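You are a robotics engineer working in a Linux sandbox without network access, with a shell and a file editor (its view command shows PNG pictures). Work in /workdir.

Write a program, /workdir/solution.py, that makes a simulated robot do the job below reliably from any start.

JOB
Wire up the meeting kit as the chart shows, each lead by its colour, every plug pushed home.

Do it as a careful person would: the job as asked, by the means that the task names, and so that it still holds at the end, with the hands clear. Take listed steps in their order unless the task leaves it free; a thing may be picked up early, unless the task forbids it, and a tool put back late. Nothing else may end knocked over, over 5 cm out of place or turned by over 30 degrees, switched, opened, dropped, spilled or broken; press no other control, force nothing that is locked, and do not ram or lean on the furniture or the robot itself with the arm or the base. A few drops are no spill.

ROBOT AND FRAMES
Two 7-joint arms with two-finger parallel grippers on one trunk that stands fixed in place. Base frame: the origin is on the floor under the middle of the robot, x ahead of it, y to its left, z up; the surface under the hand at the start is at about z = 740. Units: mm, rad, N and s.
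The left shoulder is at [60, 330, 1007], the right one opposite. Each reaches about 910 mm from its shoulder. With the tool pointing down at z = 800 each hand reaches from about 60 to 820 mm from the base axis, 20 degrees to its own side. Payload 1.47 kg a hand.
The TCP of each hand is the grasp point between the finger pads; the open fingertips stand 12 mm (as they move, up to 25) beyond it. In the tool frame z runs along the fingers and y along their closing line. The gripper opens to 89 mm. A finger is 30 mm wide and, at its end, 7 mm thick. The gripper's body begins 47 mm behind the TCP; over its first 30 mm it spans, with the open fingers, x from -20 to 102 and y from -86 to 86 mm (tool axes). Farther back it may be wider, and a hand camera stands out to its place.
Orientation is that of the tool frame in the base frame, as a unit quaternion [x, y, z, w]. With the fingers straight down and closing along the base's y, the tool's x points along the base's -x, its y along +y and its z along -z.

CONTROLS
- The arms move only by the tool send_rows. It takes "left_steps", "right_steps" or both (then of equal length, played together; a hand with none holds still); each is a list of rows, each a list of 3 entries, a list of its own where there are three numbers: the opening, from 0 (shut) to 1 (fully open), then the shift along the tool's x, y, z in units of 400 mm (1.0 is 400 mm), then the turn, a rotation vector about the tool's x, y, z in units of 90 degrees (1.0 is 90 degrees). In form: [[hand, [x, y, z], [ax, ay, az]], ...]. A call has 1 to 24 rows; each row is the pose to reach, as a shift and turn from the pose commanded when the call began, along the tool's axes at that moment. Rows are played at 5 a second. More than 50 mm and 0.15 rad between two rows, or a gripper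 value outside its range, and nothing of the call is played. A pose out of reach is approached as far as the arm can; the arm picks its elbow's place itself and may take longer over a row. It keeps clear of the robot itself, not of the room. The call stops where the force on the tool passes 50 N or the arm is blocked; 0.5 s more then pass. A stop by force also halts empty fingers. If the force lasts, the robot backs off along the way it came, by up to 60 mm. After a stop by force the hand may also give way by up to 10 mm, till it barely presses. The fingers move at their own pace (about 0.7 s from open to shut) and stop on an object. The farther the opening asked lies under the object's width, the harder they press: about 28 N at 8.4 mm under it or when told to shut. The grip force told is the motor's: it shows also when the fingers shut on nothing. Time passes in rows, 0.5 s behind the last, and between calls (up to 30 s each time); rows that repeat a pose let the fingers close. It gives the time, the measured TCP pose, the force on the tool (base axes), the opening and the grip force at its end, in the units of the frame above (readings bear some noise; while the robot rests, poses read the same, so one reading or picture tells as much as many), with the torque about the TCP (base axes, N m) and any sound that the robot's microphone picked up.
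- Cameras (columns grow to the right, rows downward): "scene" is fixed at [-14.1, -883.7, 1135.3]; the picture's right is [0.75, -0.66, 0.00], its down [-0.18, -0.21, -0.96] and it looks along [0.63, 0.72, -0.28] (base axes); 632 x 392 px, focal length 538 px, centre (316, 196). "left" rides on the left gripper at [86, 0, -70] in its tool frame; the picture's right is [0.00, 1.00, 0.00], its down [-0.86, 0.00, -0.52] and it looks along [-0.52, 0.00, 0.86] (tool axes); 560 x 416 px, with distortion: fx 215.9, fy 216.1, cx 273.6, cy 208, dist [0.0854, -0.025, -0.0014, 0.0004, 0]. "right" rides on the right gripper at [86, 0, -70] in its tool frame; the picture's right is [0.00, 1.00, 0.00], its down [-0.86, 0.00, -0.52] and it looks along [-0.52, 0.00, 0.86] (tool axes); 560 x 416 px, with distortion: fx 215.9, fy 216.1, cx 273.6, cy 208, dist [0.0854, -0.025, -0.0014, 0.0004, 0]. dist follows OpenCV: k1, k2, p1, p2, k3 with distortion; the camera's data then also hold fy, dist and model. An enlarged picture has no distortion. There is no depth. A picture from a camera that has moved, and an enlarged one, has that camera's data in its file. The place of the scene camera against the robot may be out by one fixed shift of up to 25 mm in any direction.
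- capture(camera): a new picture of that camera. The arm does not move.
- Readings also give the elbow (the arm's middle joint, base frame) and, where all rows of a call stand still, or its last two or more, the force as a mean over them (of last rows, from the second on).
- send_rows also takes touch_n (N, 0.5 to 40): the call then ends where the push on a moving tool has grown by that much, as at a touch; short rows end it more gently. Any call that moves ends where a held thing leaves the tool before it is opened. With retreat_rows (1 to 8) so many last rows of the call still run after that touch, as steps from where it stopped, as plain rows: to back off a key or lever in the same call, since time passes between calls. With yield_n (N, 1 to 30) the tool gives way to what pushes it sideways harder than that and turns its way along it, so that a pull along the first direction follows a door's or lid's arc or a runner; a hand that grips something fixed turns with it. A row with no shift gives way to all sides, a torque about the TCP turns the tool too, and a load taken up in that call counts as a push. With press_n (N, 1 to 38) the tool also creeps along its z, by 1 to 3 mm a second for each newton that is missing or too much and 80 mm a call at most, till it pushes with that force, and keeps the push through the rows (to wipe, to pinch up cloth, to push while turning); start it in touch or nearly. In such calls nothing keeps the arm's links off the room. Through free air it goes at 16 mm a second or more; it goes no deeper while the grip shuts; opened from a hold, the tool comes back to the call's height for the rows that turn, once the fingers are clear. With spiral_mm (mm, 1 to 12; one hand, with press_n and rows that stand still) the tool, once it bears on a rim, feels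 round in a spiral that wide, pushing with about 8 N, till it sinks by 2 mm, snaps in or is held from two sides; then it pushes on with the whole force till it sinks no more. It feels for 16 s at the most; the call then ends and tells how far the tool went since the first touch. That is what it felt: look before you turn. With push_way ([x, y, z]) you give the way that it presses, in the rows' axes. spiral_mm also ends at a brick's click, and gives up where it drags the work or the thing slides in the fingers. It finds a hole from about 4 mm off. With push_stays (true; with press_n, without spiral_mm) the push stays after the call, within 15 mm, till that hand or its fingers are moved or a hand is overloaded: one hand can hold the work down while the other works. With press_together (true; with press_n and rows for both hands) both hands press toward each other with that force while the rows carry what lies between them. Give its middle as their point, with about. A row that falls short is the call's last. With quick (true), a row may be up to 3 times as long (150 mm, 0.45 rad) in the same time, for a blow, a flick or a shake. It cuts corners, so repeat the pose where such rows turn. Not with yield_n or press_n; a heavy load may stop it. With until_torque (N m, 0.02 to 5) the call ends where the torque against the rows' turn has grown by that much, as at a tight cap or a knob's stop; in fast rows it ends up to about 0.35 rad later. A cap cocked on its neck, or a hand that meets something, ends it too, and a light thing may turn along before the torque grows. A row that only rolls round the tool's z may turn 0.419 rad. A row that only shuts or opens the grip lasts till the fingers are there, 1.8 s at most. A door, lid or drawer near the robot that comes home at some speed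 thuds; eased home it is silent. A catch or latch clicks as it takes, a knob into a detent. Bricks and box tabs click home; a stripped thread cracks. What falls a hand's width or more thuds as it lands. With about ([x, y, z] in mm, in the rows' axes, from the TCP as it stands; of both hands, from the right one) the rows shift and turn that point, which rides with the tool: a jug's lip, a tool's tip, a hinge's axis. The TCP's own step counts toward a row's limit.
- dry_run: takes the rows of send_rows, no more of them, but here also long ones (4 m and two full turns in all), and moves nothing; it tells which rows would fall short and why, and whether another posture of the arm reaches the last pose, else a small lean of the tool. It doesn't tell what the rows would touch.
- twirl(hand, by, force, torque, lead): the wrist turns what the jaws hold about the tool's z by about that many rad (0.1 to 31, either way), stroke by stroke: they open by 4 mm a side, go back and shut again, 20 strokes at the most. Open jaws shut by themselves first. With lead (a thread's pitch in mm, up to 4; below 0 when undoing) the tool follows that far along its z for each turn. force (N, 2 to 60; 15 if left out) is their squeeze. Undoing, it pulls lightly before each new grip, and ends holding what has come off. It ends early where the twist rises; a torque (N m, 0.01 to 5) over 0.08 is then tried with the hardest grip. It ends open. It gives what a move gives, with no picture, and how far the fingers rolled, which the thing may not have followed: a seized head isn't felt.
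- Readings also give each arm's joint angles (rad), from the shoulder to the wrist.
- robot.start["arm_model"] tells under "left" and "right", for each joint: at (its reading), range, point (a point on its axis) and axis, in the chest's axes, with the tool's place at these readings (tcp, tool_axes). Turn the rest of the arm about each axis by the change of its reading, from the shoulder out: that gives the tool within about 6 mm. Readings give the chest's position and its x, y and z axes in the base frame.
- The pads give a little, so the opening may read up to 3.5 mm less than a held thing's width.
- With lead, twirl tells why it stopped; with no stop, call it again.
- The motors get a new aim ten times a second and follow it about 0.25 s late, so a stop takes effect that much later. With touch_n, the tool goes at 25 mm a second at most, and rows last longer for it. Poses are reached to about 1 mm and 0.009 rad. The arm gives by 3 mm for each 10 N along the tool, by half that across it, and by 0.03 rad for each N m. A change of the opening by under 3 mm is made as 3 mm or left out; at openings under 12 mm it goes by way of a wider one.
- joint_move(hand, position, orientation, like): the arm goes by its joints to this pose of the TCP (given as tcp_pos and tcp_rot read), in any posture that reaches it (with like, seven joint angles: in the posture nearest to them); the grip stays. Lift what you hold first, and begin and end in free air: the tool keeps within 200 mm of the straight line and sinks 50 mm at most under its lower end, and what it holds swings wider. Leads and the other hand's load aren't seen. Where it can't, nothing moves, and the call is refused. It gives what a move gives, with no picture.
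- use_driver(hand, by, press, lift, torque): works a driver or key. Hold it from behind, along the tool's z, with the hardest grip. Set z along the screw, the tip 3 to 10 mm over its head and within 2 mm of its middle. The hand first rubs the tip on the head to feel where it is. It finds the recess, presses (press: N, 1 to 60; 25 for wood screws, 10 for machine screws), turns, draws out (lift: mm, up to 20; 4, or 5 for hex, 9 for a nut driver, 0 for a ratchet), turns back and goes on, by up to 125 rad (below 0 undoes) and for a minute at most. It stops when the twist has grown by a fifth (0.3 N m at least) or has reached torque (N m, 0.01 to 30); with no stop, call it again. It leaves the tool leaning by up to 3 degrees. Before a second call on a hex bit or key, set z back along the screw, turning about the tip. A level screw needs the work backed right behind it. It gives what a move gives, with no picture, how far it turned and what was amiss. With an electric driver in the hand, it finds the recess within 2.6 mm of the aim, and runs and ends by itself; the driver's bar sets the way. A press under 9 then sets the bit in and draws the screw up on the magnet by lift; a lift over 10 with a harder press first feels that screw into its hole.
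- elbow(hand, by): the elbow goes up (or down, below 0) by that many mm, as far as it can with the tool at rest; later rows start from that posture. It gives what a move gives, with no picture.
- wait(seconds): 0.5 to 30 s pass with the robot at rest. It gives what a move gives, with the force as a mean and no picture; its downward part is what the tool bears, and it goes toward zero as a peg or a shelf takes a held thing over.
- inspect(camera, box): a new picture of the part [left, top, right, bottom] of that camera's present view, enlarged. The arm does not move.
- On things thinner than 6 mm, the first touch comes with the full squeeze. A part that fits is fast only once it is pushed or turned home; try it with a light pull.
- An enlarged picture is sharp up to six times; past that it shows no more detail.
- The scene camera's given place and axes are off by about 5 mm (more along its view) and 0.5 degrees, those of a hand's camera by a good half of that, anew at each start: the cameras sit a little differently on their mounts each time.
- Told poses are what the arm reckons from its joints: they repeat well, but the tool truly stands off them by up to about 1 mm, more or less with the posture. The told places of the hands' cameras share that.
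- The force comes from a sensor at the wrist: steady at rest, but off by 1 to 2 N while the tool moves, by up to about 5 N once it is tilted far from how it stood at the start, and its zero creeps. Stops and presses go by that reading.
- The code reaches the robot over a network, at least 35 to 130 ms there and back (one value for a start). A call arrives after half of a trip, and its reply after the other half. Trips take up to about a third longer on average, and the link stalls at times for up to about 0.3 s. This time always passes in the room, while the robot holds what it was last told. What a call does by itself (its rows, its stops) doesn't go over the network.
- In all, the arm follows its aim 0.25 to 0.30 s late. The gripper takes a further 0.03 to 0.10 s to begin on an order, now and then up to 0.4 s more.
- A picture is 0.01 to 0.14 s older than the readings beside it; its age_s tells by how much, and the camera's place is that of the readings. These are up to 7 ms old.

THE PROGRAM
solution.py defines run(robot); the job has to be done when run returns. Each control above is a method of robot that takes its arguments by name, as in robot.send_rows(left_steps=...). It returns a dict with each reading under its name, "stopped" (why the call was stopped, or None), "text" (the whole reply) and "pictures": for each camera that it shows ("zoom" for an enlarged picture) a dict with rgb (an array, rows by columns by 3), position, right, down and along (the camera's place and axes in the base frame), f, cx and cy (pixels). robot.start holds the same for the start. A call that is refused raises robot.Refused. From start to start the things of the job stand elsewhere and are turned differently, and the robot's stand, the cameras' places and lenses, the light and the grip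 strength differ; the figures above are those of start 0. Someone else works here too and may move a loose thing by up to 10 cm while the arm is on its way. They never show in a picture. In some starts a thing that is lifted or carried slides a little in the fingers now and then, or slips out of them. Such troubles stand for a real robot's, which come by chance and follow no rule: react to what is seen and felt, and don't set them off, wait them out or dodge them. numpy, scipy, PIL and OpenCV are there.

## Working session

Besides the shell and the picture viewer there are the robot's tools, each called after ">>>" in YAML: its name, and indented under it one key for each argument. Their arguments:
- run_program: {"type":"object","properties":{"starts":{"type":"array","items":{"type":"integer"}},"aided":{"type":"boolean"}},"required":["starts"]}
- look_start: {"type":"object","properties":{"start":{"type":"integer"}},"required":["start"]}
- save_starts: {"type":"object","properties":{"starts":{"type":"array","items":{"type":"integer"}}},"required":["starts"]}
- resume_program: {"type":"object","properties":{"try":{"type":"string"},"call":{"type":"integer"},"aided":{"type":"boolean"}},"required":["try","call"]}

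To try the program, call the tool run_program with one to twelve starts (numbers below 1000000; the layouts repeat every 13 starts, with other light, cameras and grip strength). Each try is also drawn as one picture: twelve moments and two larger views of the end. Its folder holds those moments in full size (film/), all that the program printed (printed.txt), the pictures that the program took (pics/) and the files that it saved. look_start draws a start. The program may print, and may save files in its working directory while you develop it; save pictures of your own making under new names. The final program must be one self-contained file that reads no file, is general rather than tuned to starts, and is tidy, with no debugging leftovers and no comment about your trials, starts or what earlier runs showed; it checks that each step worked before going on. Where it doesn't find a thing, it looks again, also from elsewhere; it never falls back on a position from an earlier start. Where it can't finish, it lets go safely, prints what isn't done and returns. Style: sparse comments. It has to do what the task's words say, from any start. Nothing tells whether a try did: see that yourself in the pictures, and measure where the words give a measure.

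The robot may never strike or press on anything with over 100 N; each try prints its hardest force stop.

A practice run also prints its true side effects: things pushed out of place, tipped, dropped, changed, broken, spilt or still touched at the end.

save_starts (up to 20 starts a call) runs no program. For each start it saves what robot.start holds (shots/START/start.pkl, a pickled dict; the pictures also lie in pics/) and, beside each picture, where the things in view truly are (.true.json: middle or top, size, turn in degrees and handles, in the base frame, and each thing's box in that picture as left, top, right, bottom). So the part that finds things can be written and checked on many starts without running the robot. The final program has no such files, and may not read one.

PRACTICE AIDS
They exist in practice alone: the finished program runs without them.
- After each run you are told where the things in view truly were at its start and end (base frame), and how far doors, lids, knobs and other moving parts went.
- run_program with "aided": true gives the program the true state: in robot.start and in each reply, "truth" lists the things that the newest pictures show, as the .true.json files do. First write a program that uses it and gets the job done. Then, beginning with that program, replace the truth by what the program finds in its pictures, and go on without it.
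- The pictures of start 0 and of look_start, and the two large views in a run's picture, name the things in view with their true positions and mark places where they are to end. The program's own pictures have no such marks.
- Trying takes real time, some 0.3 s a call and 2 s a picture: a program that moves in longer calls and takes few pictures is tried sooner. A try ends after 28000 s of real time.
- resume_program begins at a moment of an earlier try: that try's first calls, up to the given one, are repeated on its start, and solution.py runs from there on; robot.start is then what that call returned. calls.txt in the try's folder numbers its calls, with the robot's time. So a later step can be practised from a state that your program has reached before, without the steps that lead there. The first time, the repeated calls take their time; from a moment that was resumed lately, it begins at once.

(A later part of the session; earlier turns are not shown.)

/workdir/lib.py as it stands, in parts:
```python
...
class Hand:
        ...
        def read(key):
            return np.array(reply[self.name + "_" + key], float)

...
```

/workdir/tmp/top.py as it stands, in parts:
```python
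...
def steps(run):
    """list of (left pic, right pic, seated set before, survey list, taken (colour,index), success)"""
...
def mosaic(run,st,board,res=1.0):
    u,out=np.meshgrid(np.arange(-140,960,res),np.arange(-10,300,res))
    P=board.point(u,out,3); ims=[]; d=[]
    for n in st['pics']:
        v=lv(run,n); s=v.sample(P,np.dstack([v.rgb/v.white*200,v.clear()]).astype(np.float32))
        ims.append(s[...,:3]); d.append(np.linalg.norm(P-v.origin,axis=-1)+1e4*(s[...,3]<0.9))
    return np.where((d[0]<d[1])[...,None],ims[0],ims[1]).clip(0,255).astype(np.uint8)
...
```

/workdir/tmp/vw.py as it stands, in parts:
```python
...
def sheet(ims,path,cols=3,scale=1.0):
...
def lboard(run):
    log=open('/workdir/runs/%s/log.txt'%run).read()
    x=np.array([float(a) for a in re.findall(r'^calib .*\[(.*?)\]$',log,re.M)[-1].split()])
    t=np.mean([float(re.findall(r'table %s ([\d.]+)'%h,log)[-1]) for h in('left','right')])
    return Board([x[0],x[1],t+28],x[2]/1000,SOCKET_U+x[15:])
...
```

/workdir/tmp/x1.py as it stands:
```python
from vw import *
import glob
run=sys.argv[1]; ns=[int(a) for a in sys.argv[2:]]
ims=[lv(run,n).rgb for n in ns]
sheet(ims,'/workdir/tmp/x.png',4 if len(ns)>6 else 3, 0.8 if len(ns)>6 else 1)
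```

>>> run_program:
  starts: [104,105,106,107,109,110,111,113,114,115,116]

```text
start 104: the program ran to its end; ended at 574 s after 385 calls; force stops 0; side effects: none; picture: runs/018_start104/film.png
truly, at the start (base frame, mm): red lead middle [456.0, 88.0, 742.0]; red plug middle [579.0, 273.0, 746.0], turned -90.0 degrees; red plug middle [577.0, -97.0, 746.0], turned -90.0 degrees; blue lead middle [383.0, 104.0, 741.0]; blue plug middle [490.0, 229.0, 748.0], turned -90.0 degrees; blue plug middle [470.0, -30.0, 747.0], turned -93.0 degrees; yellow lead middle [515.0, 183.0, 742.0]; yellow plug middle [598.0, 233.0, 747.0], turned -105.0 degrees; yellow plug middle [562.0, 98.0, 747.0], turned -105.0 degrees; green lead middle [446.0, -314.0, 742.0]; green plug middle [574.0, -132.0, 746.0], turned -91.0 degrees; green plug middle [566.0, -502.0, 746.0], turned -91.0 degrees; orange lead middle [467.0, -309.0, 742.0]; orange plug middle [542.0, -169.0, 746.0], turned -81.0 degrees; orange plug middle [581.0, -421.0, 746.0], turned -81.0 degrees; black lead middle [547.0, -308.0, 742.0]
truly, at the end (base frame, mm): red lead middle [505.0, 119.0, 749.0]; red plug middle [635.0, 305.0, 768.0], turned -90.0 degrees; red plug middle [635.0, -48.0, 768.0], turned -90.0 degrees; blue lead middle [525.0, 49.0, 753.0]; blue plug middle [636.0, 96.0, 768.0], turned -91.0 degrees; blue plug middle [636.0, -6.0, 769.0], turned -90.0 degrees; yellow lead middle [561.0, 176.0, 760.0]; yellow plug middle [636.0, 215.0, 768.0], turned -90.0 degrees; yellow plug middle [636.0, 136.0, 768.0], turned -90.0 degrees; green lead middle [511.0, -281.0, 749.0]; green plug middle [637.0, -90.0, 768.0], turned -90.0 degrees; green plug middle [637.0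, -470.0, 768.0], turned -90.0 degrees; orange lead middle [529.0, -267.0, 752.0]; orange plug middle [634.0, -174.0, 768.0], turned -90.0 degrees; orange plug middle [634.0, -362.0, 768.0], turned -90.0 degrees; black lead middle [566.0, -195.0, 762.0]
   left 0.0 [ 436.4  154.5 1038.3] F [0. 0. 0.] o 88.7 j7 -2.658 el 349.0  
   right 0.0 [ 424.8 -183.3 1021.1] F [0. 0. 0.] o 88.7 j7 -2.428 el -440.9  
All plugs are home.

start 105: the program ran to its end; ended at 608 s after 397 calls; force stops 0; side effects: none; picture: runs/018_start105/film.png
truly, at the start (base frame, mm): red lead middle [376.0, 165.0, 742.0]; red plug middle [535.0, 321.0, 746.0], turned -102.0 degrees; red plug middle [457.0, -41.0, 746.0], turned -102.0 degrees; blue lead middle [410.0, 101.0, 743.0]; blue plug middle [453.0, 255.0, 747.0], turned -68.0 degrees; blue plug middle [547.0, 18.0, 747.0], turned -68.0 degrees; yellow lead middle [452.0, 189.0, 742.0]; yellow plug middle [536.0, 237.0, 747.0], turned -106.0 degrees; yellow plug middle [497.0, 103.0, 747.0], turned -106.0 degrees; green lead middle [414.0, -311.0, 743.0]; green plug middle [564.0, -148.0, 746.0], turned -98.0 degrees; green plug middle [506.0, -513.0, 746.0], turned -100.0 degrees; orange lead middle [409.0, -288.0, 743.0]; orange plug middle [539.0, -193.0, 746.0], turned -106.0 degrees; orange plug middle [461.0, -436.0, 746.0], turned -106.0 degrees; black lead middle [482.0, -318.0, 742.0]
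truly, at the end (base frame, mm): red lead middle [454.0, 125.0, 749.0]; red plug middle [585.0, 305.0, 768.0], turned -90.0 degrees; red plug middle [585.0, -48.0, 768.0], turned -90.0 degrees; blue lead middle [476.0, 51.0, 753.0]; blue plug middle [586.0, 96.0, 768.0], turned -90.0 degrees; blue plug middle [586.0, -6.0, 768.0], turned -90.0 degrees; yellow lead middle [511.0, 176.0, 761.0]; yellow plug middle [586.0, 215.0, 768.0], turned -90.0 degrees; yellow plug middle [586.0, 136.0, 768.0], turned -90.0 degrees; green lead middle [465.0, -285.0, 750.0]; green plug middle [587.0, -90.0, 768.0], turned -90.0 degrees; green plug middle [587.0, -470.0, 768.0], turned -90.0 degrees; orange lead middle [479.0, -268.0, 753.0]; orange plug middle [584.0, -174.0, 768.0], turned -90.0 degrees; orange plug middle [584.0, -362.0, 768.0], turned -90.0 degrees; black lead middle [516.0, -195.0, 762.0]
   left 0.0 [440.7 140.9 991.1] F [0. 0. 0.] o 88.8 j7 -2.649 el 338.1  
   right 0.0 [ 421.4 -190.9 1014.2] F [0. 0. 0.] o 88.8 j7 -2.423 el -448.0  
All plugs are home.

start 106: the program ran to its end; ended at 621 s after 407 calls; force stops 0; side effects: none; picture: runs/018_start106/film.png
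truly, at the start (base frame, mm): red lead middle [426.0, 192.0, 726.0]; red plug middle [562.0, 363.0, 746.0], turned -92.0 degrees; red plug middle [528.0, -4.0, 748.0], turned -97.0 degrees; blue lead middle [549.0, 218.0, 743.0]; blue plug middle [662.0, 335.0, 747.0], turned -94.0 degrees; blue plug middle [633.0, 86.0, 747.0], turned -94.0 degrees; yellow lead middle [558.0, 226.0, 742.0]; yellow plug middle [653.0, 252.0, 747.0], turned -120.0 degrees; yellow plug middle [582.0, 135.0, 747.0], turned -118.0 degrees; green lead middle [445.0, -329.0, 740.0]; green plug middle [498.0, -112.0, 746.0], turned -70.0 degrees; green plug middle [626.0, -460.0, 746.0], turned -70.0 degrees; orange lead middle [526.0, -293.0, 743.0]; orange plug middle [593.0, -166.0, 746.0], turned -94.0 degrees; orange plug middle [644.0, -413.0, 746.0], turned -87.0 degrees; black lead middle [512.0, -265.0, 744.0]
truly, at the end (base frame, mm): red lead middle [558.0, 180.0, 751.0]; red plug middle [685.0, 355.0, 768.0], turned -90.0 degrees; red plug middle [685.0, 2.0, 768.0], turned -90.0 degrees; blue lead middle [573.0, 92.0, 752.0]; blue plug middle [686.0, 146.0, 768.0], turned -91.0 degrees; blue plug middle [686.0, 44.0, 768.0], turned -90.0 degrees; yellow lead middle [611.0, 225.0, 759.0]; yellow plug middle [686.0, 265.0, 768.0], turned -90.0 degrees; yellow plug middle [686.0, 186.0, 768.0], turned -90.0 degrees; green lead middle [562.0, -232.0, 749.0]; green plug middle [687.0, -40.0, 768.0], turned -90.0 degrees; green plug middle [687.0, -420.0, 768.0], turned -90.0 degrees; orange lead middle [603.0, -224.0, 755.0]; orange plug middle [684.0, -124.0, 768.0], turned -91.0 degrees; orange plug middle [684.0, -313.0, 768.0], turned -88.0 degrees; black lead middle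 [616.0, -145.0, 762.0]
   left 0.0 [ 409.3  215.7 1021.7] F [0. 0. 0.] o 88.8 j7 -2.719 el 382.1  
   right 0.0 [ 440.1 -143.8 1044.7] F [0. 0. 0.] o 88.8 j7 -2.475 el -393.1  
All plugs are home.

start 107: the program ran to its end; ended at 652 s after 414 calls; force stops 0; side effects: none; picture: runs/018_start107/film.png
truly, at the start (base frame, mm): red lead middle [213.0, 264.0, 720.0]; red plug middle [305.0, 461.0, 748.0], turned -82.0 degrees; red plug middle [353.0, 97.0, 747.0], turned -84.0 degrees; blue lead middle [282.0, 281.0, 743.0]; blue plug middle [382.0, 407.0, 747.0], turned -91.0 degrees; blue plug middle [377.0, 152.0, 747.0], turned -91.0 degrees; yellow lead middle [359.0, 326.0, 742.0]; yellow plug middle [452.0, 356.0, 747.0], turned -118.0 degrees; yellow plug middle [385.0, 233.0, 747.0], turned -118.0 degrees; green lead middle [249.0, -154.0, 742.0]; green plug middle [408.0, 2.0, 746.0], turned -101.0 degrees; green plug middle [335.0, -360.0, 746.0], turned -101.0 degrees; orange lead middle [317.0, -130.0, 742.0]; orange plug middle [459.0, -58.0, 746.0], turned -116.0 degrees; orange plug middle [346.0, -287.0, 746.0], turned -116.0 degrees; black lead middle [390.0, -167.0, 742.0]
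truly, at the end (base frame, mm): red lead middle [356.0, 275.0, 749.0]; red plug middle [485.0, 455.0, 768.0], turned -90.0 degrees; red plug middle [485.0, 102.0, 768.0], turned -90.0 degrees; blue lead middle [381.0, 212.0, 753.0]; blue plug middle [486.0, 246.0, 768.0], turned -91.0 degrees; blue plug middle [486.0, 144.0, 768.0], turned -90.0 degrees; yellow lead middle [412.0, 326.0, 756.0]; yellow plug middle [486.0, 365.0, 768.0], turned -90.0 degrees; yellow plug middle [487.0, 286.0, 768.0], turned -90.0 degrees; green lead middle [362.0, -128.0, 749.0]; green plug middle [487.0, 60.0, 768.0], turned -90.0 degrees; green plug middle [487.0, -320.0, 768.0], turned -90.0 degrees; orange lead middle [379.0, -116.0, 751.0]; orange plug middle [484.0, -24.0, 767.0], turned -90.0 degrees; orange plug middle [484.0, -212.0, 768.0], turned -90.0 degrees; black lead middle [416.0, -45.0, 762.0]
   left 0.0 [ 434.6  345.8 1005.1] F [0. 0. 0.] o 88.8 j7 -2.796 el 459.1  
   right 0.0 [ 461.1  -39.6 1042.6] F [0. 0. 0.] o 88.8 j7 -2.508 el -291.9  
All plugs are home.

start 109: the program ran to its end; ended at 751 s after 447 calls; force stops 0; side effects: none; picture: runs/018_start109/film.png
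truly, at the start (base frame, mm): red lead middle [332.0, 160.0, 729.0]; red plug middle [460.0, 339.0, 746.0], turned -91.0 degrees; red plug middle [445.0, -31.0, 746.0], turned -94.0 degrees; blue lead middle [368.0, 104.0, 743.0]; blue plug middle [427.0, 253.0, 747.0], turned -74.0 degrees; blue plug middle [496.0, 7.0, 747.0], turned -74.0 degrees; yellow lead middle [400.0, 120.0, 742.0]; yellow plug middle [450.0, 204.0, 747.0], turned -76.0 degrees; yellow plug middle [483.0, 68.0, 747.0], turned -76.0 degrees; green lead middle [453.0, -351.0, 743.0]; green plug middle [547.0, -155.0, 746.0], turned -87.0 degrees; green plug middle [567.0, -525.0, 746.0], turned -87.0 degrees; orange lead middle [341.0, -288.0, 742.0]; orange plug middle [432.0, -157.0, 746.0], turned -88.0 degrees; orange plug middle [441.0, -412.0, 746.0], turned -88.0 degrees; black lead middle [481.0, -356.0, 742.0]
truly, at the end (base frame, mm): red lead middle [454.0, 123.0, 749.0]; red plug middle [585.0, 305.0, 768.0], turned -90.0 degrees; red plug middle [585.0, -48.0, 768.0], turned -90.0 degrees; blue lead middle [475.0, 49.0, 752.0]; blue plug middle [586.0, 96.0, 768.0], turned -90.0 degrees; blue plug middle [586.0, -6.0, 768.0], turned -90.0 degrees; yellow lead middle [511.0, 176.0, 760.0]; yellow plug middle [586.0, 215.0, 768.0], turned -91.0 degrees; yellow plug middle [586.0, 136.0, 768.0], turned -90.0 degrees; green lead middle [483.0, -286.0, 749.0]; green plug middle [587.0, -90.0, 768.0], turned -90.0 degrees; green plug middle [587.0, -470.0, 768.0], turned -90.0 degrees; orange lead middle [479.0, -267.0, 753.0]; orange plug middle [584.0, -174.0, 768.0], turned -90.0 degrees; orange plug middle [584.0, -362.0, 768.0], turned -90.0 degrees; black lead middle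 [516.0, -195.0, 762.0]
   left 0.0 [ 360.9  152.5 1084.1] F [0. 0. 0.] o 88.8 j7 -2.632 el 362.0  
   right 0.0 [ 413.1 -208.8 1069.9] F [0. 0. 0.] o 88.8 j7 -2.428 el -462.9  
All plugs are home.

start 110: the program ran to its end; ended at 609 s after 396 calls; force stops 0; side effects: none; picture: runs/018_start110/film.png
truly, at the start (base frame, mm): red lead middle [390.0, 122.0, 736.0]; red plug middle [511.0, 308.0, 746.0], turned -89.0 degrees; red plug middle [517.0, -62.0, 746.0], turned -89.0 degrees; blue lead middle [431.0, 131.0, 743.0]; blue plug middle [523.0, 262.0, 747.0], turned -88.0 degrees; blue plug middle [533.0, 7.0, 747.0], turned -88.0 degrees; yellow lead middle [436.0, 149.0, 742.0]; yellow plug middle [517.0, 202.0, 747.0], turned -103.0 degrees; yellow plug middle [487.0, 66.0, 747.0], turned -103.0 degrees; green lead middle [447.0, -302.0, 742.0]; green plug middle [554.0, -108.0, 746.0], turned -83.0 degrees; green plug middle [586.0, -477.0, 746.0], turned -85.0 degrees; orange lead middle [415.0, -256.0, 744.0]; orange plug middle [556.0, -185.0, 746.0], turned -116.0 degrees; orange plug middle [445.0, -411.0, 746.0], turned -116.0 degrees; black lead middle [516.0, -318.0, 742.0]
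truly, at the end (base frame, mm): red lead middle [510.0, 128.0, 751.0]; red plug middle [635.0, 305.0, 768.0], turned -90.0 degrees; red plug middle [635.0, -48.0, 768.0], turned -90.0 degrees; blue lead middle [523.0, 49.0, 752.0]; blue plug middle [636.0, 96.0, 768.0], turned -90.0 degrees; blue plug middle [636.0, -6.0, 768.0], turned -90.0 degrees; yellow lead middle [561.0, 176.0, 760.0]; yellow plug middle [636.0, 215.0, 768.0], turned -91.0 degrees; yellow plug middle [636.0, 136.0, 768.0], turned -90.0 degrees; green lead middle [512.0, -282.0, 749.0]; green plug middle [636.0, -90.0, 768.0], turned -90.0 degrees; green plug middle [637.0, -470.0, 768.0], turned -90.0 degrees; orange lead middle [529.0, -267.0, 753.0]; orange plug middle [634.0, -174.0, 768.0], turned -90.0 degrees; orange plug middle [634.0, -362.0, 769.0], turned -90.0 degrees; black lead middle [565.0, -195.0, 763.0]
   left 0.0 [ 431.5  168.2 1019.6] F [0. 0. 0.] o 88.8 j7 -2.672 el 355.1  
   right 0.0 [ 400.4 -232.  1087.6] F [0. 0. 0.] o 88.8 j7 -2.429 el -480.9  
All plugs are home.

start 111: the program ran to its end; ended at 681 s after 426 calls; force stops 0; side effects: none; picture: runs/018_start111/film.png
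truly, at the start (base frame, mm): red lead middle [479.0, 133.0, 742.0]; red plug middle [566.0, 336.0, 746.0], turned -80.0 degrees; red plug middle [632.0, -28.0, 746.0], turned -80.0 degrees; blue lead middle [430.0, 112.0, 743.0]; blue plug middle [496.0, 254.0, 748.0], turned -79.0 degrees; blue plug middle [555.0, 5.0, 747.0], turned -81.0 degrees; yellow lead middle [543.0, 62.0, 742.0]; yellow plug middle [561.0, 153.0, 747.0], turned -54.0 degrees; yellow plug middle [643.0, 39.0, 747.0], turned -54.0 degrees; green lead middle [485.0, -339.0, 743.0]; green plug middle [590.0, -143.0, 746.0], turned -82.0 degrees; green plug middle [626.0, -511.0, 746.0], turned -85.0 degrees; orange lead middle [468.0, -285.0, 743.0]; orange plug middle [592.0, -184.0, 746.0], turned -104.0 degrees; orange plug middle [529.0, -431.0, 747.0], turned -105.0 degrees; black lead middle [556.0, -343.0, 742.0]
truly, at the end (base frame, mm): red lead middle [556.0, 124.0, 749.0]; red plug middle [684.0, 305.0, 768.0], turned -90.0 degrees; red plug middle [685.0, -48.0, 768.0], turned -90.0 degrees; blue lead middle [573.0, 49.0, 755.0]; blue plug middle [686.0, 96.0, 768.0], turned -91.0 degrees; blue plug middle [686.0, -6.0, 769.0], turned -90.0 degrees; yellow lead middle [612.0, 185.0, 761.0]; yellow plug middle [686.0, 215.0, 768.0], turned -90.0 degrees; yellow plug middle [686.0, 136.0, 768.0], turned -90.0 degrees; green lead middle [565.0, -288.0, 750.0]; green plug middle [686.0, -90.0, 768.0], turned -90.0 degrees; green plug middle [687.0, -470.0, 768.0], turned -90.0 degrees; orange lead middle [579.0, -266.0, 754.0]; orange plug middle [684.0, -174.0, 768.0], turned -90.0 degrees; orange plug middle [684.0, -362.0, 769.0], turned -90.0 degrees; black lead middle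 [616.0, -195.0, 763.0]
   left 0.0 [ 449.2  111.4 1037.7] F [0. 0. 0.] o 88.7 j7 -2.625 el 322.1  
   right 0.0 [ 454.4 -279.  1015.8] F [0. 0. 0.] o 88.7 j7 -2.505 el -497.8  
All plugs are home.

start 113: the program ran to its end; ended at 641 s after 405 calls; force stops 0; side effects: none; picture: runs/018_start113/film.png
truly, at the start (base frame, mm): red lead middle [472.0, 319.0, 742.0]; red plug middle [576.0, 515.0, 746.0], turned -84.0 degrees; red plug middle [612.0, 146.0, 746.0], turned -84.0 degrees; blue lead middle [394.0, 259.0, 743.0]; blue plug middle [466.0, 402.0, 747.0], turned -79.0 degrees; blue plug middle [513.0, 152.0, 747.0], turned -79.0 degrees; yellow lead middle [493.0, 325.0, 742.0]; yellow plug middle [585.0, 359.0, 747.0], turned -116.0 degrees; yellow plug middle [524.0, 232.0, 747.0], turned -116.0 degrees; green lead middle [431.0, -193.0, 742.0]; green plug middle [546.0, -1.0, 746.0], turned -87.0 degrees; green plug middle [566.0, -371.0, 746.0], turned -87.0 degrees; orange lead middle [496.0, -184.0, 742.0]; orange plug middle [592.0, -57.0, 746.0], turned -90.0 degrees; orange plug middle [590.0, -312.0, 746.0], turned -90.0 degrees; black lead middle [510.0, -189.0, 742.0]
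truly, at the end (base frame, mm): red lead middle [508.0, 283.0, 749.0]; red plug middle [635.0, 455.0, 768.0], turned -90.0 degrees; red plug middle [635.0, 102.0, 768.0], turned -90.0 degrees; blue lead middle [524.0, 198.0, 754.0]; blue plug middle [636.0, 246.0, 768.0], turned -90.0 degrees; blue plug middle [636.0, 144.0, 769.0], turned -90.0 degrees; yellow lead middle [562.0, 326.0, 760.0]; yellow plug middle [636.0, 365.0, 768.0], turned -91.0 degrees; yellow plug middle [636.0, 286.0, 768.0], turned -90.0 degrees; green lead middle [512.0, -133.0, 749.0]; green plug middle [637.0, 60.0, 768.0], turned -90.0 degrees; green plug middle [637.0, -320.0, 768.0], turned -90.0 degrees; orange lead middle [529.0, -117.0, 752.0]; orange plug middle [634.0, -24.0, 768.0], turned -90.0 degrees; orange plug middle [634.0, -212.0, 768.0], turned -90.0 degrees; black lead middle [566.0, -45.0, 764.0]
   left 0.0 [ 402.2  230.5 1089.8] F [0. 0. 0.] o 88.7 j7 -2.583 el 435.9  
   right 0.0 [522.4 -91.3 984.8] F [0. 0. 0.] o 88.7 j7 -2.602 el -301.9  
All plugs are home.

start 114: the program ran to its end; ended at 720 s after 445 calls; force stops 0; side effects: none; picture: runs/018_start114/film.png
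truly, at the start (base frame, mm): red lead middle [412.0, 80.0, 725.0]; red plug middle [466.0, 295.0, 746.0], turned -70.0 degrees; red plug middle [586.0, -55.0, 746.0], turned -72.0 degrees; blue lead middle [420.0, 109.0, 738.0]; blue plug middle [509.0, 242.0, 747.0], turned -87.0 degrees; blue plug middle [523.0, -13.0, 747.0], turned -86.0 degrees; yellow lead middle [549.0, 164.0, 742.0]; yellow plug middle [639.0, 202.0, 747.0], turned -113.0 degrees; yellow plug middle [583.0, 73.0, 747.0], turned -113.0 degrees; green lead middle [474.0, -308.0, 742.0]; green plug middle [615.0, -135.0, 746.0], turned -95.0 degrees; green plug middle [581.0, -504.0, 746.0], turned -95.0 degrees; orange lead middle [515.0, -291.0, 742.0]; orange plug middle [625.0, -174.0, 746.0], turned -98.0 degrees; orange plug middle [593.0, -426.0, 746.0], turned -94.0 degrees; black lead middle [526.0, -315.0, 744.0]
truly, at the end (base frame, mm): red lead middle [555.0, 119.0, 749.0]; red plug middle [685.0, 305.0, 768.0], turned -90.0 degrees; red plug middle [685.0, -48.0, 768.0], turned -90.0 degrees; blue lead middle [575.0, 44.0, 753.0]; blue plug middle [686.0, 96.0, 768.0], turned -90.0 degrees; blue plug middle [686.0, -6.0, 768.0], turned -89.0 degrees; yellow lead middle [611.0, 176.0, 760.0]; yellow plug middle [686.0, 215.0, 768.0], turned -91.0 degrees; yellow plug middle [686.0, 136.0, 768.0], turned -90.0 degrees; green lead middle [584.0, -267.0, 751.0]; green plug middle [687.0, -90.0, 768.0], turned -90.0 degrees; green plug middle [687.0, -470.0, 768.0], turned -90.0 degrees; orange lead middle [598.0, -259.0, 753.0]; orange plug middle [684.0, -174.0, 768.0], turned -91.0 degrees; orange plug middle [684.0, -362.0, 768.0], turned -89.0 degrees; black lead middle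 [617.0, -205.0, 758.0]
   left 0.0 [ 442.7  135.3 1027.5] F [0. 0. 0.] o 88.8 j7 -2.63 el 340.2  
   right 0.0 [ 420.3 -193.  1072.3] F [0. 0. 0.] o 88.8 j7 -2.429 el -448.1  
All plugs are home.

start 115: the program ran to its end; ended at 858 s after 503 calls; force stops 0; side effects: none; picture: runs/018_start115/film.png
truly, at the start (base frame, mm): red lead middle [448.0, 208.0, 742.0]; red plug middle [583.0, 384.0, 746.0], turned -94.0 degrees; red plug middle [557.0, 15.0, 746.0], turned -94.0 degrees; blue lead middle [340.0, 145.0, 743.0]; blue plug middle [446.0, 265.0, 747.0], turned -94.0 degrees; blue plug middle [428.0, 11.0, 747.0], turned -94.0 degrees; yellow lead middle [484.0, 183.0, 742.0]; yellow plug middle [567.0, 235.0, 747.0], turned -103.0 degrees; yellow plug middle [534.0, 99.0, 747.0], turned -103.0 degrees; green lead middle [351.0, -367.0, 741.0]; green plug middle [394.0, -148.0, 746.0], turned -67.0 degrees; green plug middle [538.0, -489.0, 746.0], turned -67.0 degrees; orange lead middle [380.0, -294.0, 742.0]; orange plug middle [479.0, -169.0, 746.0], turned -92.0 degrees; orange plug middle [471.0, -424.0, 746.0], turned -92.0 degrees; black lead middle [494.0, -310.0, 742.0]
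truly, at the end (base frame, mm): red lead middle [463.0, 138.0, 749.0]; red plug middle [585.0, 305.0, 768.0], turned -90.0 degrees; red plug middle [584.0, -48.0, 768.0], turned -90.0 degrees; blue lead middle [474.0, 48.0, 753.0]; blue plug middle [586.0, 96.0, 768.0], turned -91.0 degrees; blue plug middle [586.0, -6.0, 768.0], turned -90.0 degrees; yellow lead middle [511.0, 176.0, 761.0]; yellow plug middle [586.0, 215.0, 768.0], turned -91.0 degrees; yellow plug middle [586.0, 136.0, 768.0], turned -90.0 degrees; green lead middle [462.0, -283.0, 749.0]; green plug middle [587.0, -90.0, 768.0], turned -90.0 degrees; green plug middle [587.0, -470.0, 768.0], turned -90.0 degrees; orange lead middle [479.0, -267.0, 752.0]; orange plug middle [584.0, -174.0, 768.0], turned -90.0 degrees; orange plug middle [584.0, -362.0, 768.0], turned -90.0 degrees; black lead middle [516.0, -195.0, 763.0]
   left 0.0 [ 423.9  186.2 1012.7] F [0. 0. 0.] o 88.8 j7 -2.693 el 365.0  
   right 0.0 [ 449.8 -216.6 1010. ] F [0. 0. 0.] o 88.8 j7 -2.339 el -491.1  
All plugs are home.

start 116: the program ran to its end; ended at 575 s after 373 calls; force stops 0; side effects: none; picture: runs/018_start116/film.png
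truly, at the start (base frame, mm): red lead middle [425.0, 151.0, 734.0]; red plug middle [495.0, 360.0, 746.0], turned -76.0 degrees; red plug middle [589.0, 2.0, 746.0], turned -75.0 degrees; blue lead middle [479.0, 185.0, 743.0]; blue plug middle [579.0, 310.0, 747.0], turned -92.0 degrees; blue plug middle [572.0, 55.0, 747.0], turned -91.0 degrees; yellow lead middle [584.0, 108.0, 742.0]; yellow plug middle [630.0, 185.0, 747.0], turned -74.0 degrees; yellow plug middle [670.0, 51.0, 747.0], turned -74.0 degrees; green lead middle [506.0, -286.0, 743.0]; green plug middle [584.0, -78.0, 746.0], turned -74.0 degrees; green plug middle [669.0, -438.0, 746.0], turned -77.0 degrees; orange lead middle [511.0, -268.0, 743.0]; orange plug middle [601.0, -140.0, 746.0], turned -89.0 degrees; orange plug middle [614.0, -383.0, 746.0], turned -85.0 degrees; black lead middle [568.0, -238.0, 742.0]
truly, at the end (base frame, mm): red lead middle [557.0, 173.0, 749.0]; red plug middle [685.0, 355.0, 768.0], turned -90.0 degrees; red plug middle [685.0, 2.0, 768.0], turned -90.0 degrees; blue lead middle [587.0, 123.0, 753.0]; blue plug middle [686.0, 146.0, 768.0], turned -91.0 degrees; blue plug middle [686.0, 44.0, 768.0], turned -90.0 degrees; yellow lead middle [614.0, 237.0, 755.0]; yellow plug middle [687.0, 265.0, 768.0], turned -90.0 degrees; yellow plug middle [686.0, 186.0, 768.0], turned -90.0 degrees; green lead middle [566.0, -236.0, 749.0]; green plug middle [687.0, -40.0, 768.0], turned -90.0 degrees; green plug middle [687.0, -420.0, 768.0], turned -90.0 degrees; orange lead middle [579.0, -221.0, 753.0]; orange plug middle [684.0, -124.0, 768.0], turned -90.0 degrees; orange plug middle [684.0, -312.0, 768.0], turned -90.0 degrees; black lead middle [616.0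, -145.0, 762.0]
   left 0.0 [ 423.2  187.3 1009.9] F [0. 0. 0.] o 88.7 j7 -2.693 el 364.9  
   right 0.0 [ 412.8 -209.5 1034.5] F [0. 0. 0.] o 88.7 j7 -2.409 el -471.0  
All plugs are home.
```

```bash
cd /workdir; cp solution.py tmp/solution_018.py; cp -r src tmp/src_018; bash tmp/sm.sh $(cd runs; ls -d 018_*) | cut -c1-200 | sed 's/STOP touch.*calib/calib/' | awk '!/ g0 w[-0-9.]+ h[-0-9.\/]+ h[-0-9.\/]+ o\([^)]*\) <snap [-0-9.]+> v[0-9]+:[-0-9.\/]+$/'
```

```text
## 018_start104
 board [656. 306. 768.] 0.0 0.701 calib 41 0.17 chartOK
 507.2 green 12 R p82 c1.23/1.0 g0 w0.1 h0.96/0.79 h0.21/0.75 o(0.1,0.77,0.91) <snap -10.> v12:0.6/0.99 v0:0.45/0.97 v1:0.15/0.82 v2:0.59/0.87 v3:-1./1.0 v5:-0.27/1.0 v6:0.48/0.99 v7:0.1/0.92 v8:0.58/
## 018_start105
 board [600. 304. 768.] 0.0 0.742 calib 38 0.133 chartOK
 513.4 red 0 L p82 c1.23/1.0 g0 w-0.1 h-5.29/0.57 set down 12.9 SETBACK
 545.2 red 0 L p86 c1.23/0.94 g1 w-0.1 h-0.62/0.67 h-0.07/0.75 o(-0.35,-0.02,0.93) <snap -8.3> v0:-0.14/1.0 v0:-0.26/1.0 v1:0.13/1.0 v2:0.31/0.98 v3:0.37/0.9 v5:0.29/1.0 v6:-0.82/1.0 v7:-0.55/0.99 v8:
## 018_start106
 board [700. 352. 768.] 0.0 0.811 calib 42 0.176 chartOK
 410.0 black 10 R p64 c1.17/0.77 g5 w0.2 set down 21.2 SETBACK
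 476.2 red 6 R p73 c1.21/0.88 g6 w-5.4 set down 7.6 STOP SETBACK
 572.6 blue 5 L p88 c1.16/1.0 g0 w0.2 h-0.45/0.82 h0.54/0.84 o(-0.62,0.54,0.92) <snap -11.9> v5:0.42/1.0 v0:0.48/1.0 v1:-0.47/0.99 v2:0.74/0.99 v3:0.61/1.0 v5:0.44/0.93 v6:0.83/1.0 v7:-0.16/0.95 v8:-0
## 018_start107
 board [494.34 456.21 768.  ] 0.013 0.304 board [494.36 454.21 768.  ] 0.013 0.588 board [509.79 459.66 768.  ] -0.012 0.399 board [500. 456. 768.] 0.0 0.698 STOP touch left 740.257 STOP touch left 74
 451.3 black 8 R p70 c1.09/0.70 g4 w0.1 set down 21.1 SETBACK
 586.5 green 12 R p91 c1.24/0.85 g0 w0.0 h-1./0.64 h0.28/0.73 o(-0.48,-0.54,0.88) <snap -13.3> v12:-0.75/0.99 v0:0.34/1.0 v1:-0.53/0.98 v2:0.51/0.98 v3:0.18/1.0 v5:-0.33/0.97 v6:-0.17/0.99 v7:-0.39/0.
## 018_start109
 board [600. 302. 768.] 0.0 0.74 calib 37 0.16 chartOK survey1
 120.4 yellow 1 L p24 c1.25/1.0 g0 w0.3 h-1.2/0.72 h0.33/0.71 o(0.18,-0.13,0.90) <snap -12.9> v1:0.39/1.0 survey1
 202.0 yellow 2 L p38 c1.22/0.92 g0 w-0.3 h-0.97/0.66 h0.71/0.67 o(0.37,0.09,0.89) <snap -9.3> v2:-0.39/0.98 survey1
 282.5 blue 5 L p52 c1.13/1.0 g0 w-0.3 h-0.96/0.68 h0.79/0.77 o(0.12,-0.01,0.92) <snap -13.7> v5:0.42/0.97 survey1
 675.5 green 12 R p114 c1.23/0.99 g0 w0.0 h0.58/0.70 h0.38/0.87 o(0.13,0.27,0.89) <snap -14.3> v12:0.56/1.0 v0:0.24/0.94 v1:0.45/0.82 v2:0.3/1.0 v3:0.55/1.0 v5:0.68/1.0 v6:-0.1/1.0 v7:-0.19/0.89 v8:-0
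## 018_start110
 board [648. 304. 768.] 0.0 0.779 calib 40 0.171 chartOK
 474.8 orange 11 R p76 c1.25/0.88 g5 w0.2 set down 17.2 SETBACK
 540.7 green 12 R p85 c1.23/0.91 g0 w0.0 h-0.13/0.85 h-0.03/0.74 o(0.17,-0.15,0.90) <snap -13.> v12:0.01/0.98 v0:-0.16/0.98 v1:-0.22/0.97 v2:0.42/0.96 v3:0.39/0.99 v5:0.17/1.0 v6:0.2/1.0 v7:-0.28/0.96
## 018_start111
 board [696.22 306.73 768.  ] 0.013 0.803 calib 38 0.171 chartO
 123.0 yellow 2 L p24 c1.22/1.0 g0 w-0.2 h0.12/0.71 h-0.46/0.68 o(0.22,0.56,0.90) <snap -14.3> v2:1.43/0.97 survey1
 626.8 blue 5 R p98 c1.16/1.0 g0 w0.1 h0.9/0.75 h-0.03/0.72 o(-1.07,0.55,0.92) <snap -13.5> v5:0.75/1.0 v0:0.55/1.0 v1:0.61/0.90 v2:0.98/0.80 v3:0.43/1.0 v5:-0.91/0.98 v6:1.61/1.0 v7:-0.79/0.87 v8:0.2
## 018_start113
 board [652. 454. 768.] 0.0 0.791 calib 42 0.171 chartOK
 426.4 black 10 R p64 c1.25/0.80 g0 w0.1 h-0.73/0.18 h-0.58/0.14 o(-0.67,-0.93,0.94) SPIRAL STOP <snap 0.1> v10:-0.64/0.79
 467.2 blue 5 L p70 c1.15/0.99 gslide STOP SETBACK
 517.8 blue 5 L p79 c1.22/1.0 g3 w0.3 set down 15.3 SETBACK
 589.9 blue 5 L p88 c1.13/0.99 g0 w0.0 h-0.05/0.67 h0.43/0.80 o(-0.12,-0.12,0.92) <snap -19.7> v5:0.49/0.98 v0:0.82/0.97 v1:0.03/0.99 v2:0.42/0.85 v3:0.26/1.0 v5:0.26/0.95 v6:0.1/1.0 v7:-0.58/0.97 v8:
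## 018_start114
 board [704. 304. 768.] 0.0 0.786 calib 42 0.152 chartOK
  91.5 yellow 1 L p16 c1.25/1.0 g0 w0.2 h1.4/0.84 h0.17/0.88 o(-2.23,2.09,0.89) <snap -20.4> v1:1.63/1.0 v1:0.55/1.0 survey1
 485.5 black 8 R p79 c0.96/0.70 gdraw COVERED R draw 6 [ 8.96 10.35 10.63] [ 24.5  -54.49   0.  ] [0. 1. 0.] STOP w-18.0 SETBACK
 551.5 black 8 R p89 c1.21/0.63 gslide STOP SETBACK
 574.7 black 8 R p92 c1.20/0.68 g4 w-0.3 set down 20.7 STOP SETBACK
 646.6 green 12 R p101 c1.21/0.92 g0 w-0.2 h0.28/0.74 h0.03/0.8 o(-0.42,-0.54,0.88) <snap -14.3> v12:-0.64/1.0 v0:0.12/0.98 v1:0.59/0.94 v2:1.04/0.89 v3:-0.04/1.0 v5:0.79/1.0 v6:0.1/0.99 v7:0.07/0.85 
## 018_start115
 board [596. 302. 768.] 0.0 0.76 calib 44 0.135 chartOK
 321.7 yellow 1 L p52 c1.25/1.0 g0 w-0.2 h0.34/0.73 h-0.49/0.81 o(-0.41,0.3,0.93) <snap -10.1> v1:-0.17/0.98 survey1
 395.2 yellow 2 L p66 c1.25/0.94 g0 w-0.2 h0.69/0.81 h-0.41/0.71 o(0.28,-0.17,0.93) <snap -14.6> v2:-0.16/0.98 survey1
 469.5 blue 3 L p80 c1.17/1.0 g3 w-0.2 set down 14.8 SETBACK survey1
 527.6 blue 3 L p91 c1.14/1.0 g0 w0.2 h-0.02/0.78 h-0.12/0.8 o(0.03,0.18,0.92) <snap -28.6> v3:-0.02/1.0 survey1
 610.4 red 6 R p105 c1.20/0.99 g0 w-0.2 h-0.44/0.69 h0.97/0.81 o(-0.46,-0.24,0.90) <snap -12.> v6:-0.77/1.0 survey1
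 678.0 blue 5 L p119 c1.20/1.0 g0 w-0.2 h-0.23/0.84 h-0.25/0.81 o(-0.1,0.12,0.92) <snap -12.3> v5:-0.04/1.0 survey1
 755.1 red 0 L p133 c1.02/0.99 g4 w0.2 set down 13.2 SETBACK
 794.3 red 0 L p136 c1.20/0.96 g0 w-0.2 h0.41/0.77 h-0.15/0.77 o(0.19,0.34,0.90) <snap -11.5> v0:-0.39/0.97 v0:-0.44/0.98 v1:-0.53/0.96 v2:0.31/0.98 v3:-0.01/0.90 v5:0.64/1.0 v6:-0.89/1.0 v7:-0.32/0.8
## 018_start116
 board [708. 352. 768.] 0.0 0.702 calib 43 0.175 chartOK
 515.2 green 12 R p82 c1.21/1.0 g0 w0.1 h-1.33/0.67 h-0.36/0.70 o(0.03,-0.21,0.9) <snap -15.8> v12:0.11/0.98 v0:-0.55/0.96 v1:-0.27/0.97 v2:0.11/0.95 v3:0.41/1.0 v5:-0.17/0.98 v6:0.15/1.0 v7:0.1/1.0 v
```

View /workdir/runs/018_start114/film.png

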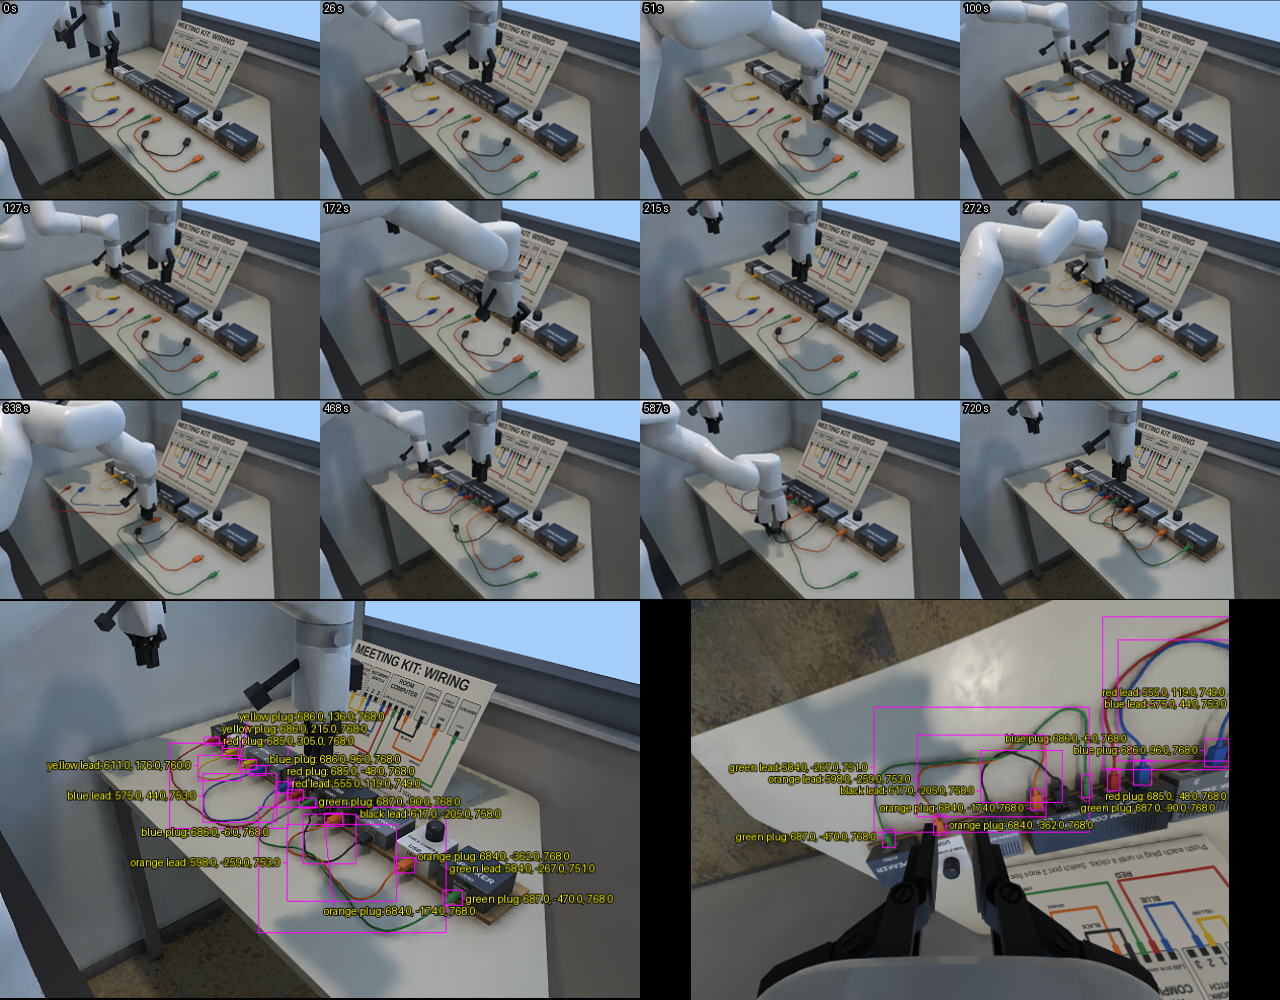

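```bash
cd /workdir/tmp; ls ../runs/018_start107/pics | head; python3 x1.py 018_start107 1 2 3 4 5 6; cat b3.py | head -30
```

```text
000_left.json
000_left.png
000_right.json
000_right.png
000_scene.json
000_scene.png
003_left.json
003_left.png
005_right.json
005_right.png
def body(job, robot):
    print(sorted(robot.inspect(camera="left", box=[100,100,300,250]).keys()))
    loose = job.survey(0)
    plug = [p for p in loose if p.colour == "blue"][0]
    hand, flip = job.approach(plug.pose, 3)
    pose, sight = job.close_look(hand, "blue", plug.pose)
    kind = job.kind("blue")
    job.slide(hand, "blue", pose, np.array([0, 28.0, 0]), False)
    loose = job.survey(0)
    plug = [p for p in loose if p.colour == "yellow"][0]
    hand, flip = job.approach(plug.pose, 1)
    pose = plug.pose
    for off, shift in ((2, (-14, -24)), (2, (-14, -24)), (0, (-14, -24)), (0, (0, -28)), (-2, (-14, -24)), (2, (0, -28))):
        pose, sight = job.close_look(hand, "yellow", pose)
        shift = np.r_[shift, 0.0]
        print("SLIDE", off, shift)
        aside = off * np.sign(shift @ pose.axes[:, 1]) * pose.axes[:, 1]
        top = job.tool_over(hand, shifted(pose, aside), BODY_LENGTH / 2, FINGER_LENGTH + kind.height, flip)
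        hand.move(shifted(top, 20 * UP), opening=0, step=15, hold=3)
        hand.move(shifted(top, -5 * UP), step=4, touch_n=3)
        hand.move(shifted(hand.aim, -1.2 * UP), hold=2)
        hand.look(pose.at, 3)
        for k in range(3):
            ok = hand.move(shifted(hand.aim, shift / 3), step=4, touch_n=8)
            hand.look(pose.at, 3)
            if not ok:
                break
        hand.rise(HOVER_HEIGHT)
        hand.set_fingers(24)
```

View /workdir/tmp/x.png

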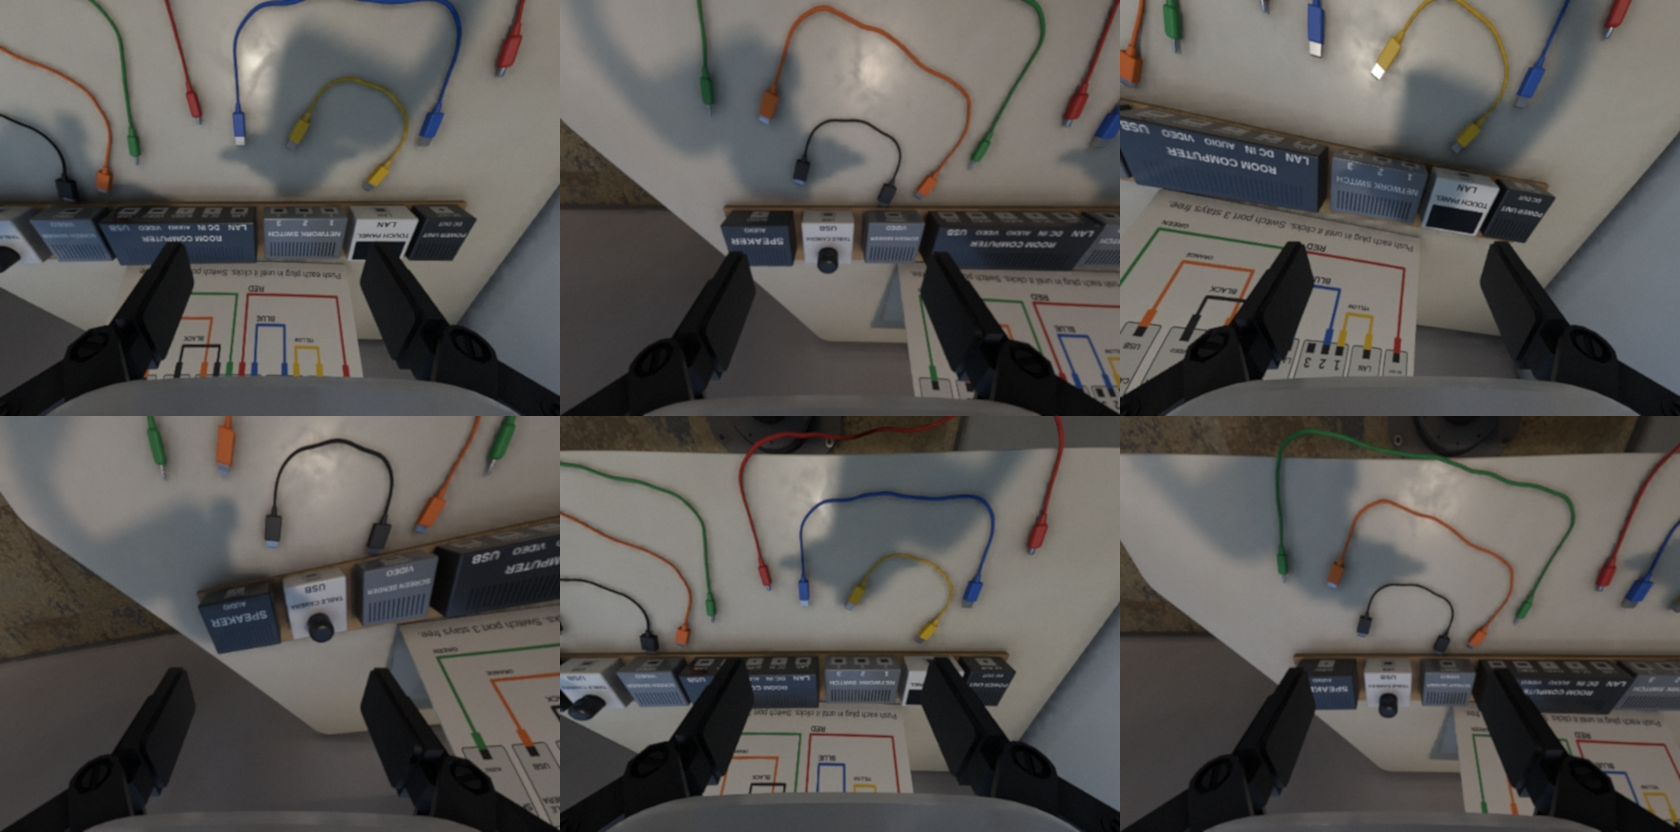

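```bash
cd /workdir/tmp; cat > x18.py <<'EOF'
from top import *
ims=[]
for run in sys.argv[1:]:
    b=lboard(run); n=0
    L=open('/workdir/runs/%s/log.txt'%run).read().splitlines()
    S=[l for l in L if l.startswith('survey')]; sts=steps(run); k=-1; last=None
    for a,c in zip(S,S[1:]):
        if a.startswith('survey 0'): k+=1
        if a.startswith('survey 0') and c.startswith('survey 1'):
            A=eval(a.split(' ',2)[2]); C=eval(c.split(' ',2)[2])
            miss=[p for p in C if not any(q[0]==p[0] and np.hypot(q[1][0]-p[1][0],q[1][1]-p[1][1])<20 for q in A)]
            print(run,k,miss)
            if last and miss and abs(last[0][1][0]-miss[0][1][0])<20: continue
            last=miss
            im=mosaic(run,sts[k],b,1.25)
            for p in miss: cv2.circle(im,(int((p[1][0]+140)/1.25),int((p[1][1]+25)/1.25)),28,(255,0,255),1)
            ims.append(im)
sheet(ims,'x.png',2)
EOF
python3 x18.py 018_start109 018_start111 018_start114 018_start115 017_start112
```

```text
018_start109 0 [('green', [829.0, 21.0], 0.0, 0.95)]
018_start109 1 [('green', [829.0, 21.0], 0.0, 0.95)]
018_start109 2 [('green', [829.0, 21.0], 0.0, 0.94)]
018_start109 3 [('green', [829.0, 21.0], 0.0, 0.95)]
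018_start111 0 [('blue', [49.0, 191.0], 0.13, 1.18)]
018_start111 1 [('blue', [49.0, 189.0], 0.13, 1.19)]
018_start114 1 [('blue', [59.0, 177.0], 0.13, 1.2)]
018_start115 7 [('red', [-81.0, 15.0], 0.0, 0.86)]
018_start115 8 [('red', [-81.0, 11.0], 0.0, 0.83)]
018_start115 9 [('red', [-81.0, 17.0], 0.0, 0.86)]
018_start115 10 [('red', [-81.0, 11.0], 0.0, 0.86)]
018_start115 11 [('red', [-81.0, 12.0], 0.26, 0.86)]
018_start115 12 [('red', [-81.0, 12.0], 0.26, 0.83)]
017_start112 2 [('black', [691.0, 15.0], 0.52, 1.04)]
017_start112 3 [('black', [691.0, 17.0], 0.52, 1.05)]
017_start112 4 [('black', [691.0, 17.0], 0.52, 1.07)]
017_start112 5 [('black', [691.0, 15.0], 0.52, 1.06)]
017_start112 6 [('black', [691.0, 17.0], 0.52, 1.06)]
017_start112 7 [('black', [691.0, 15.0], 0.52, 1.05)]
017_start112 8 [('black', [691.0, 17.0], 0.52, 1.03)]
```

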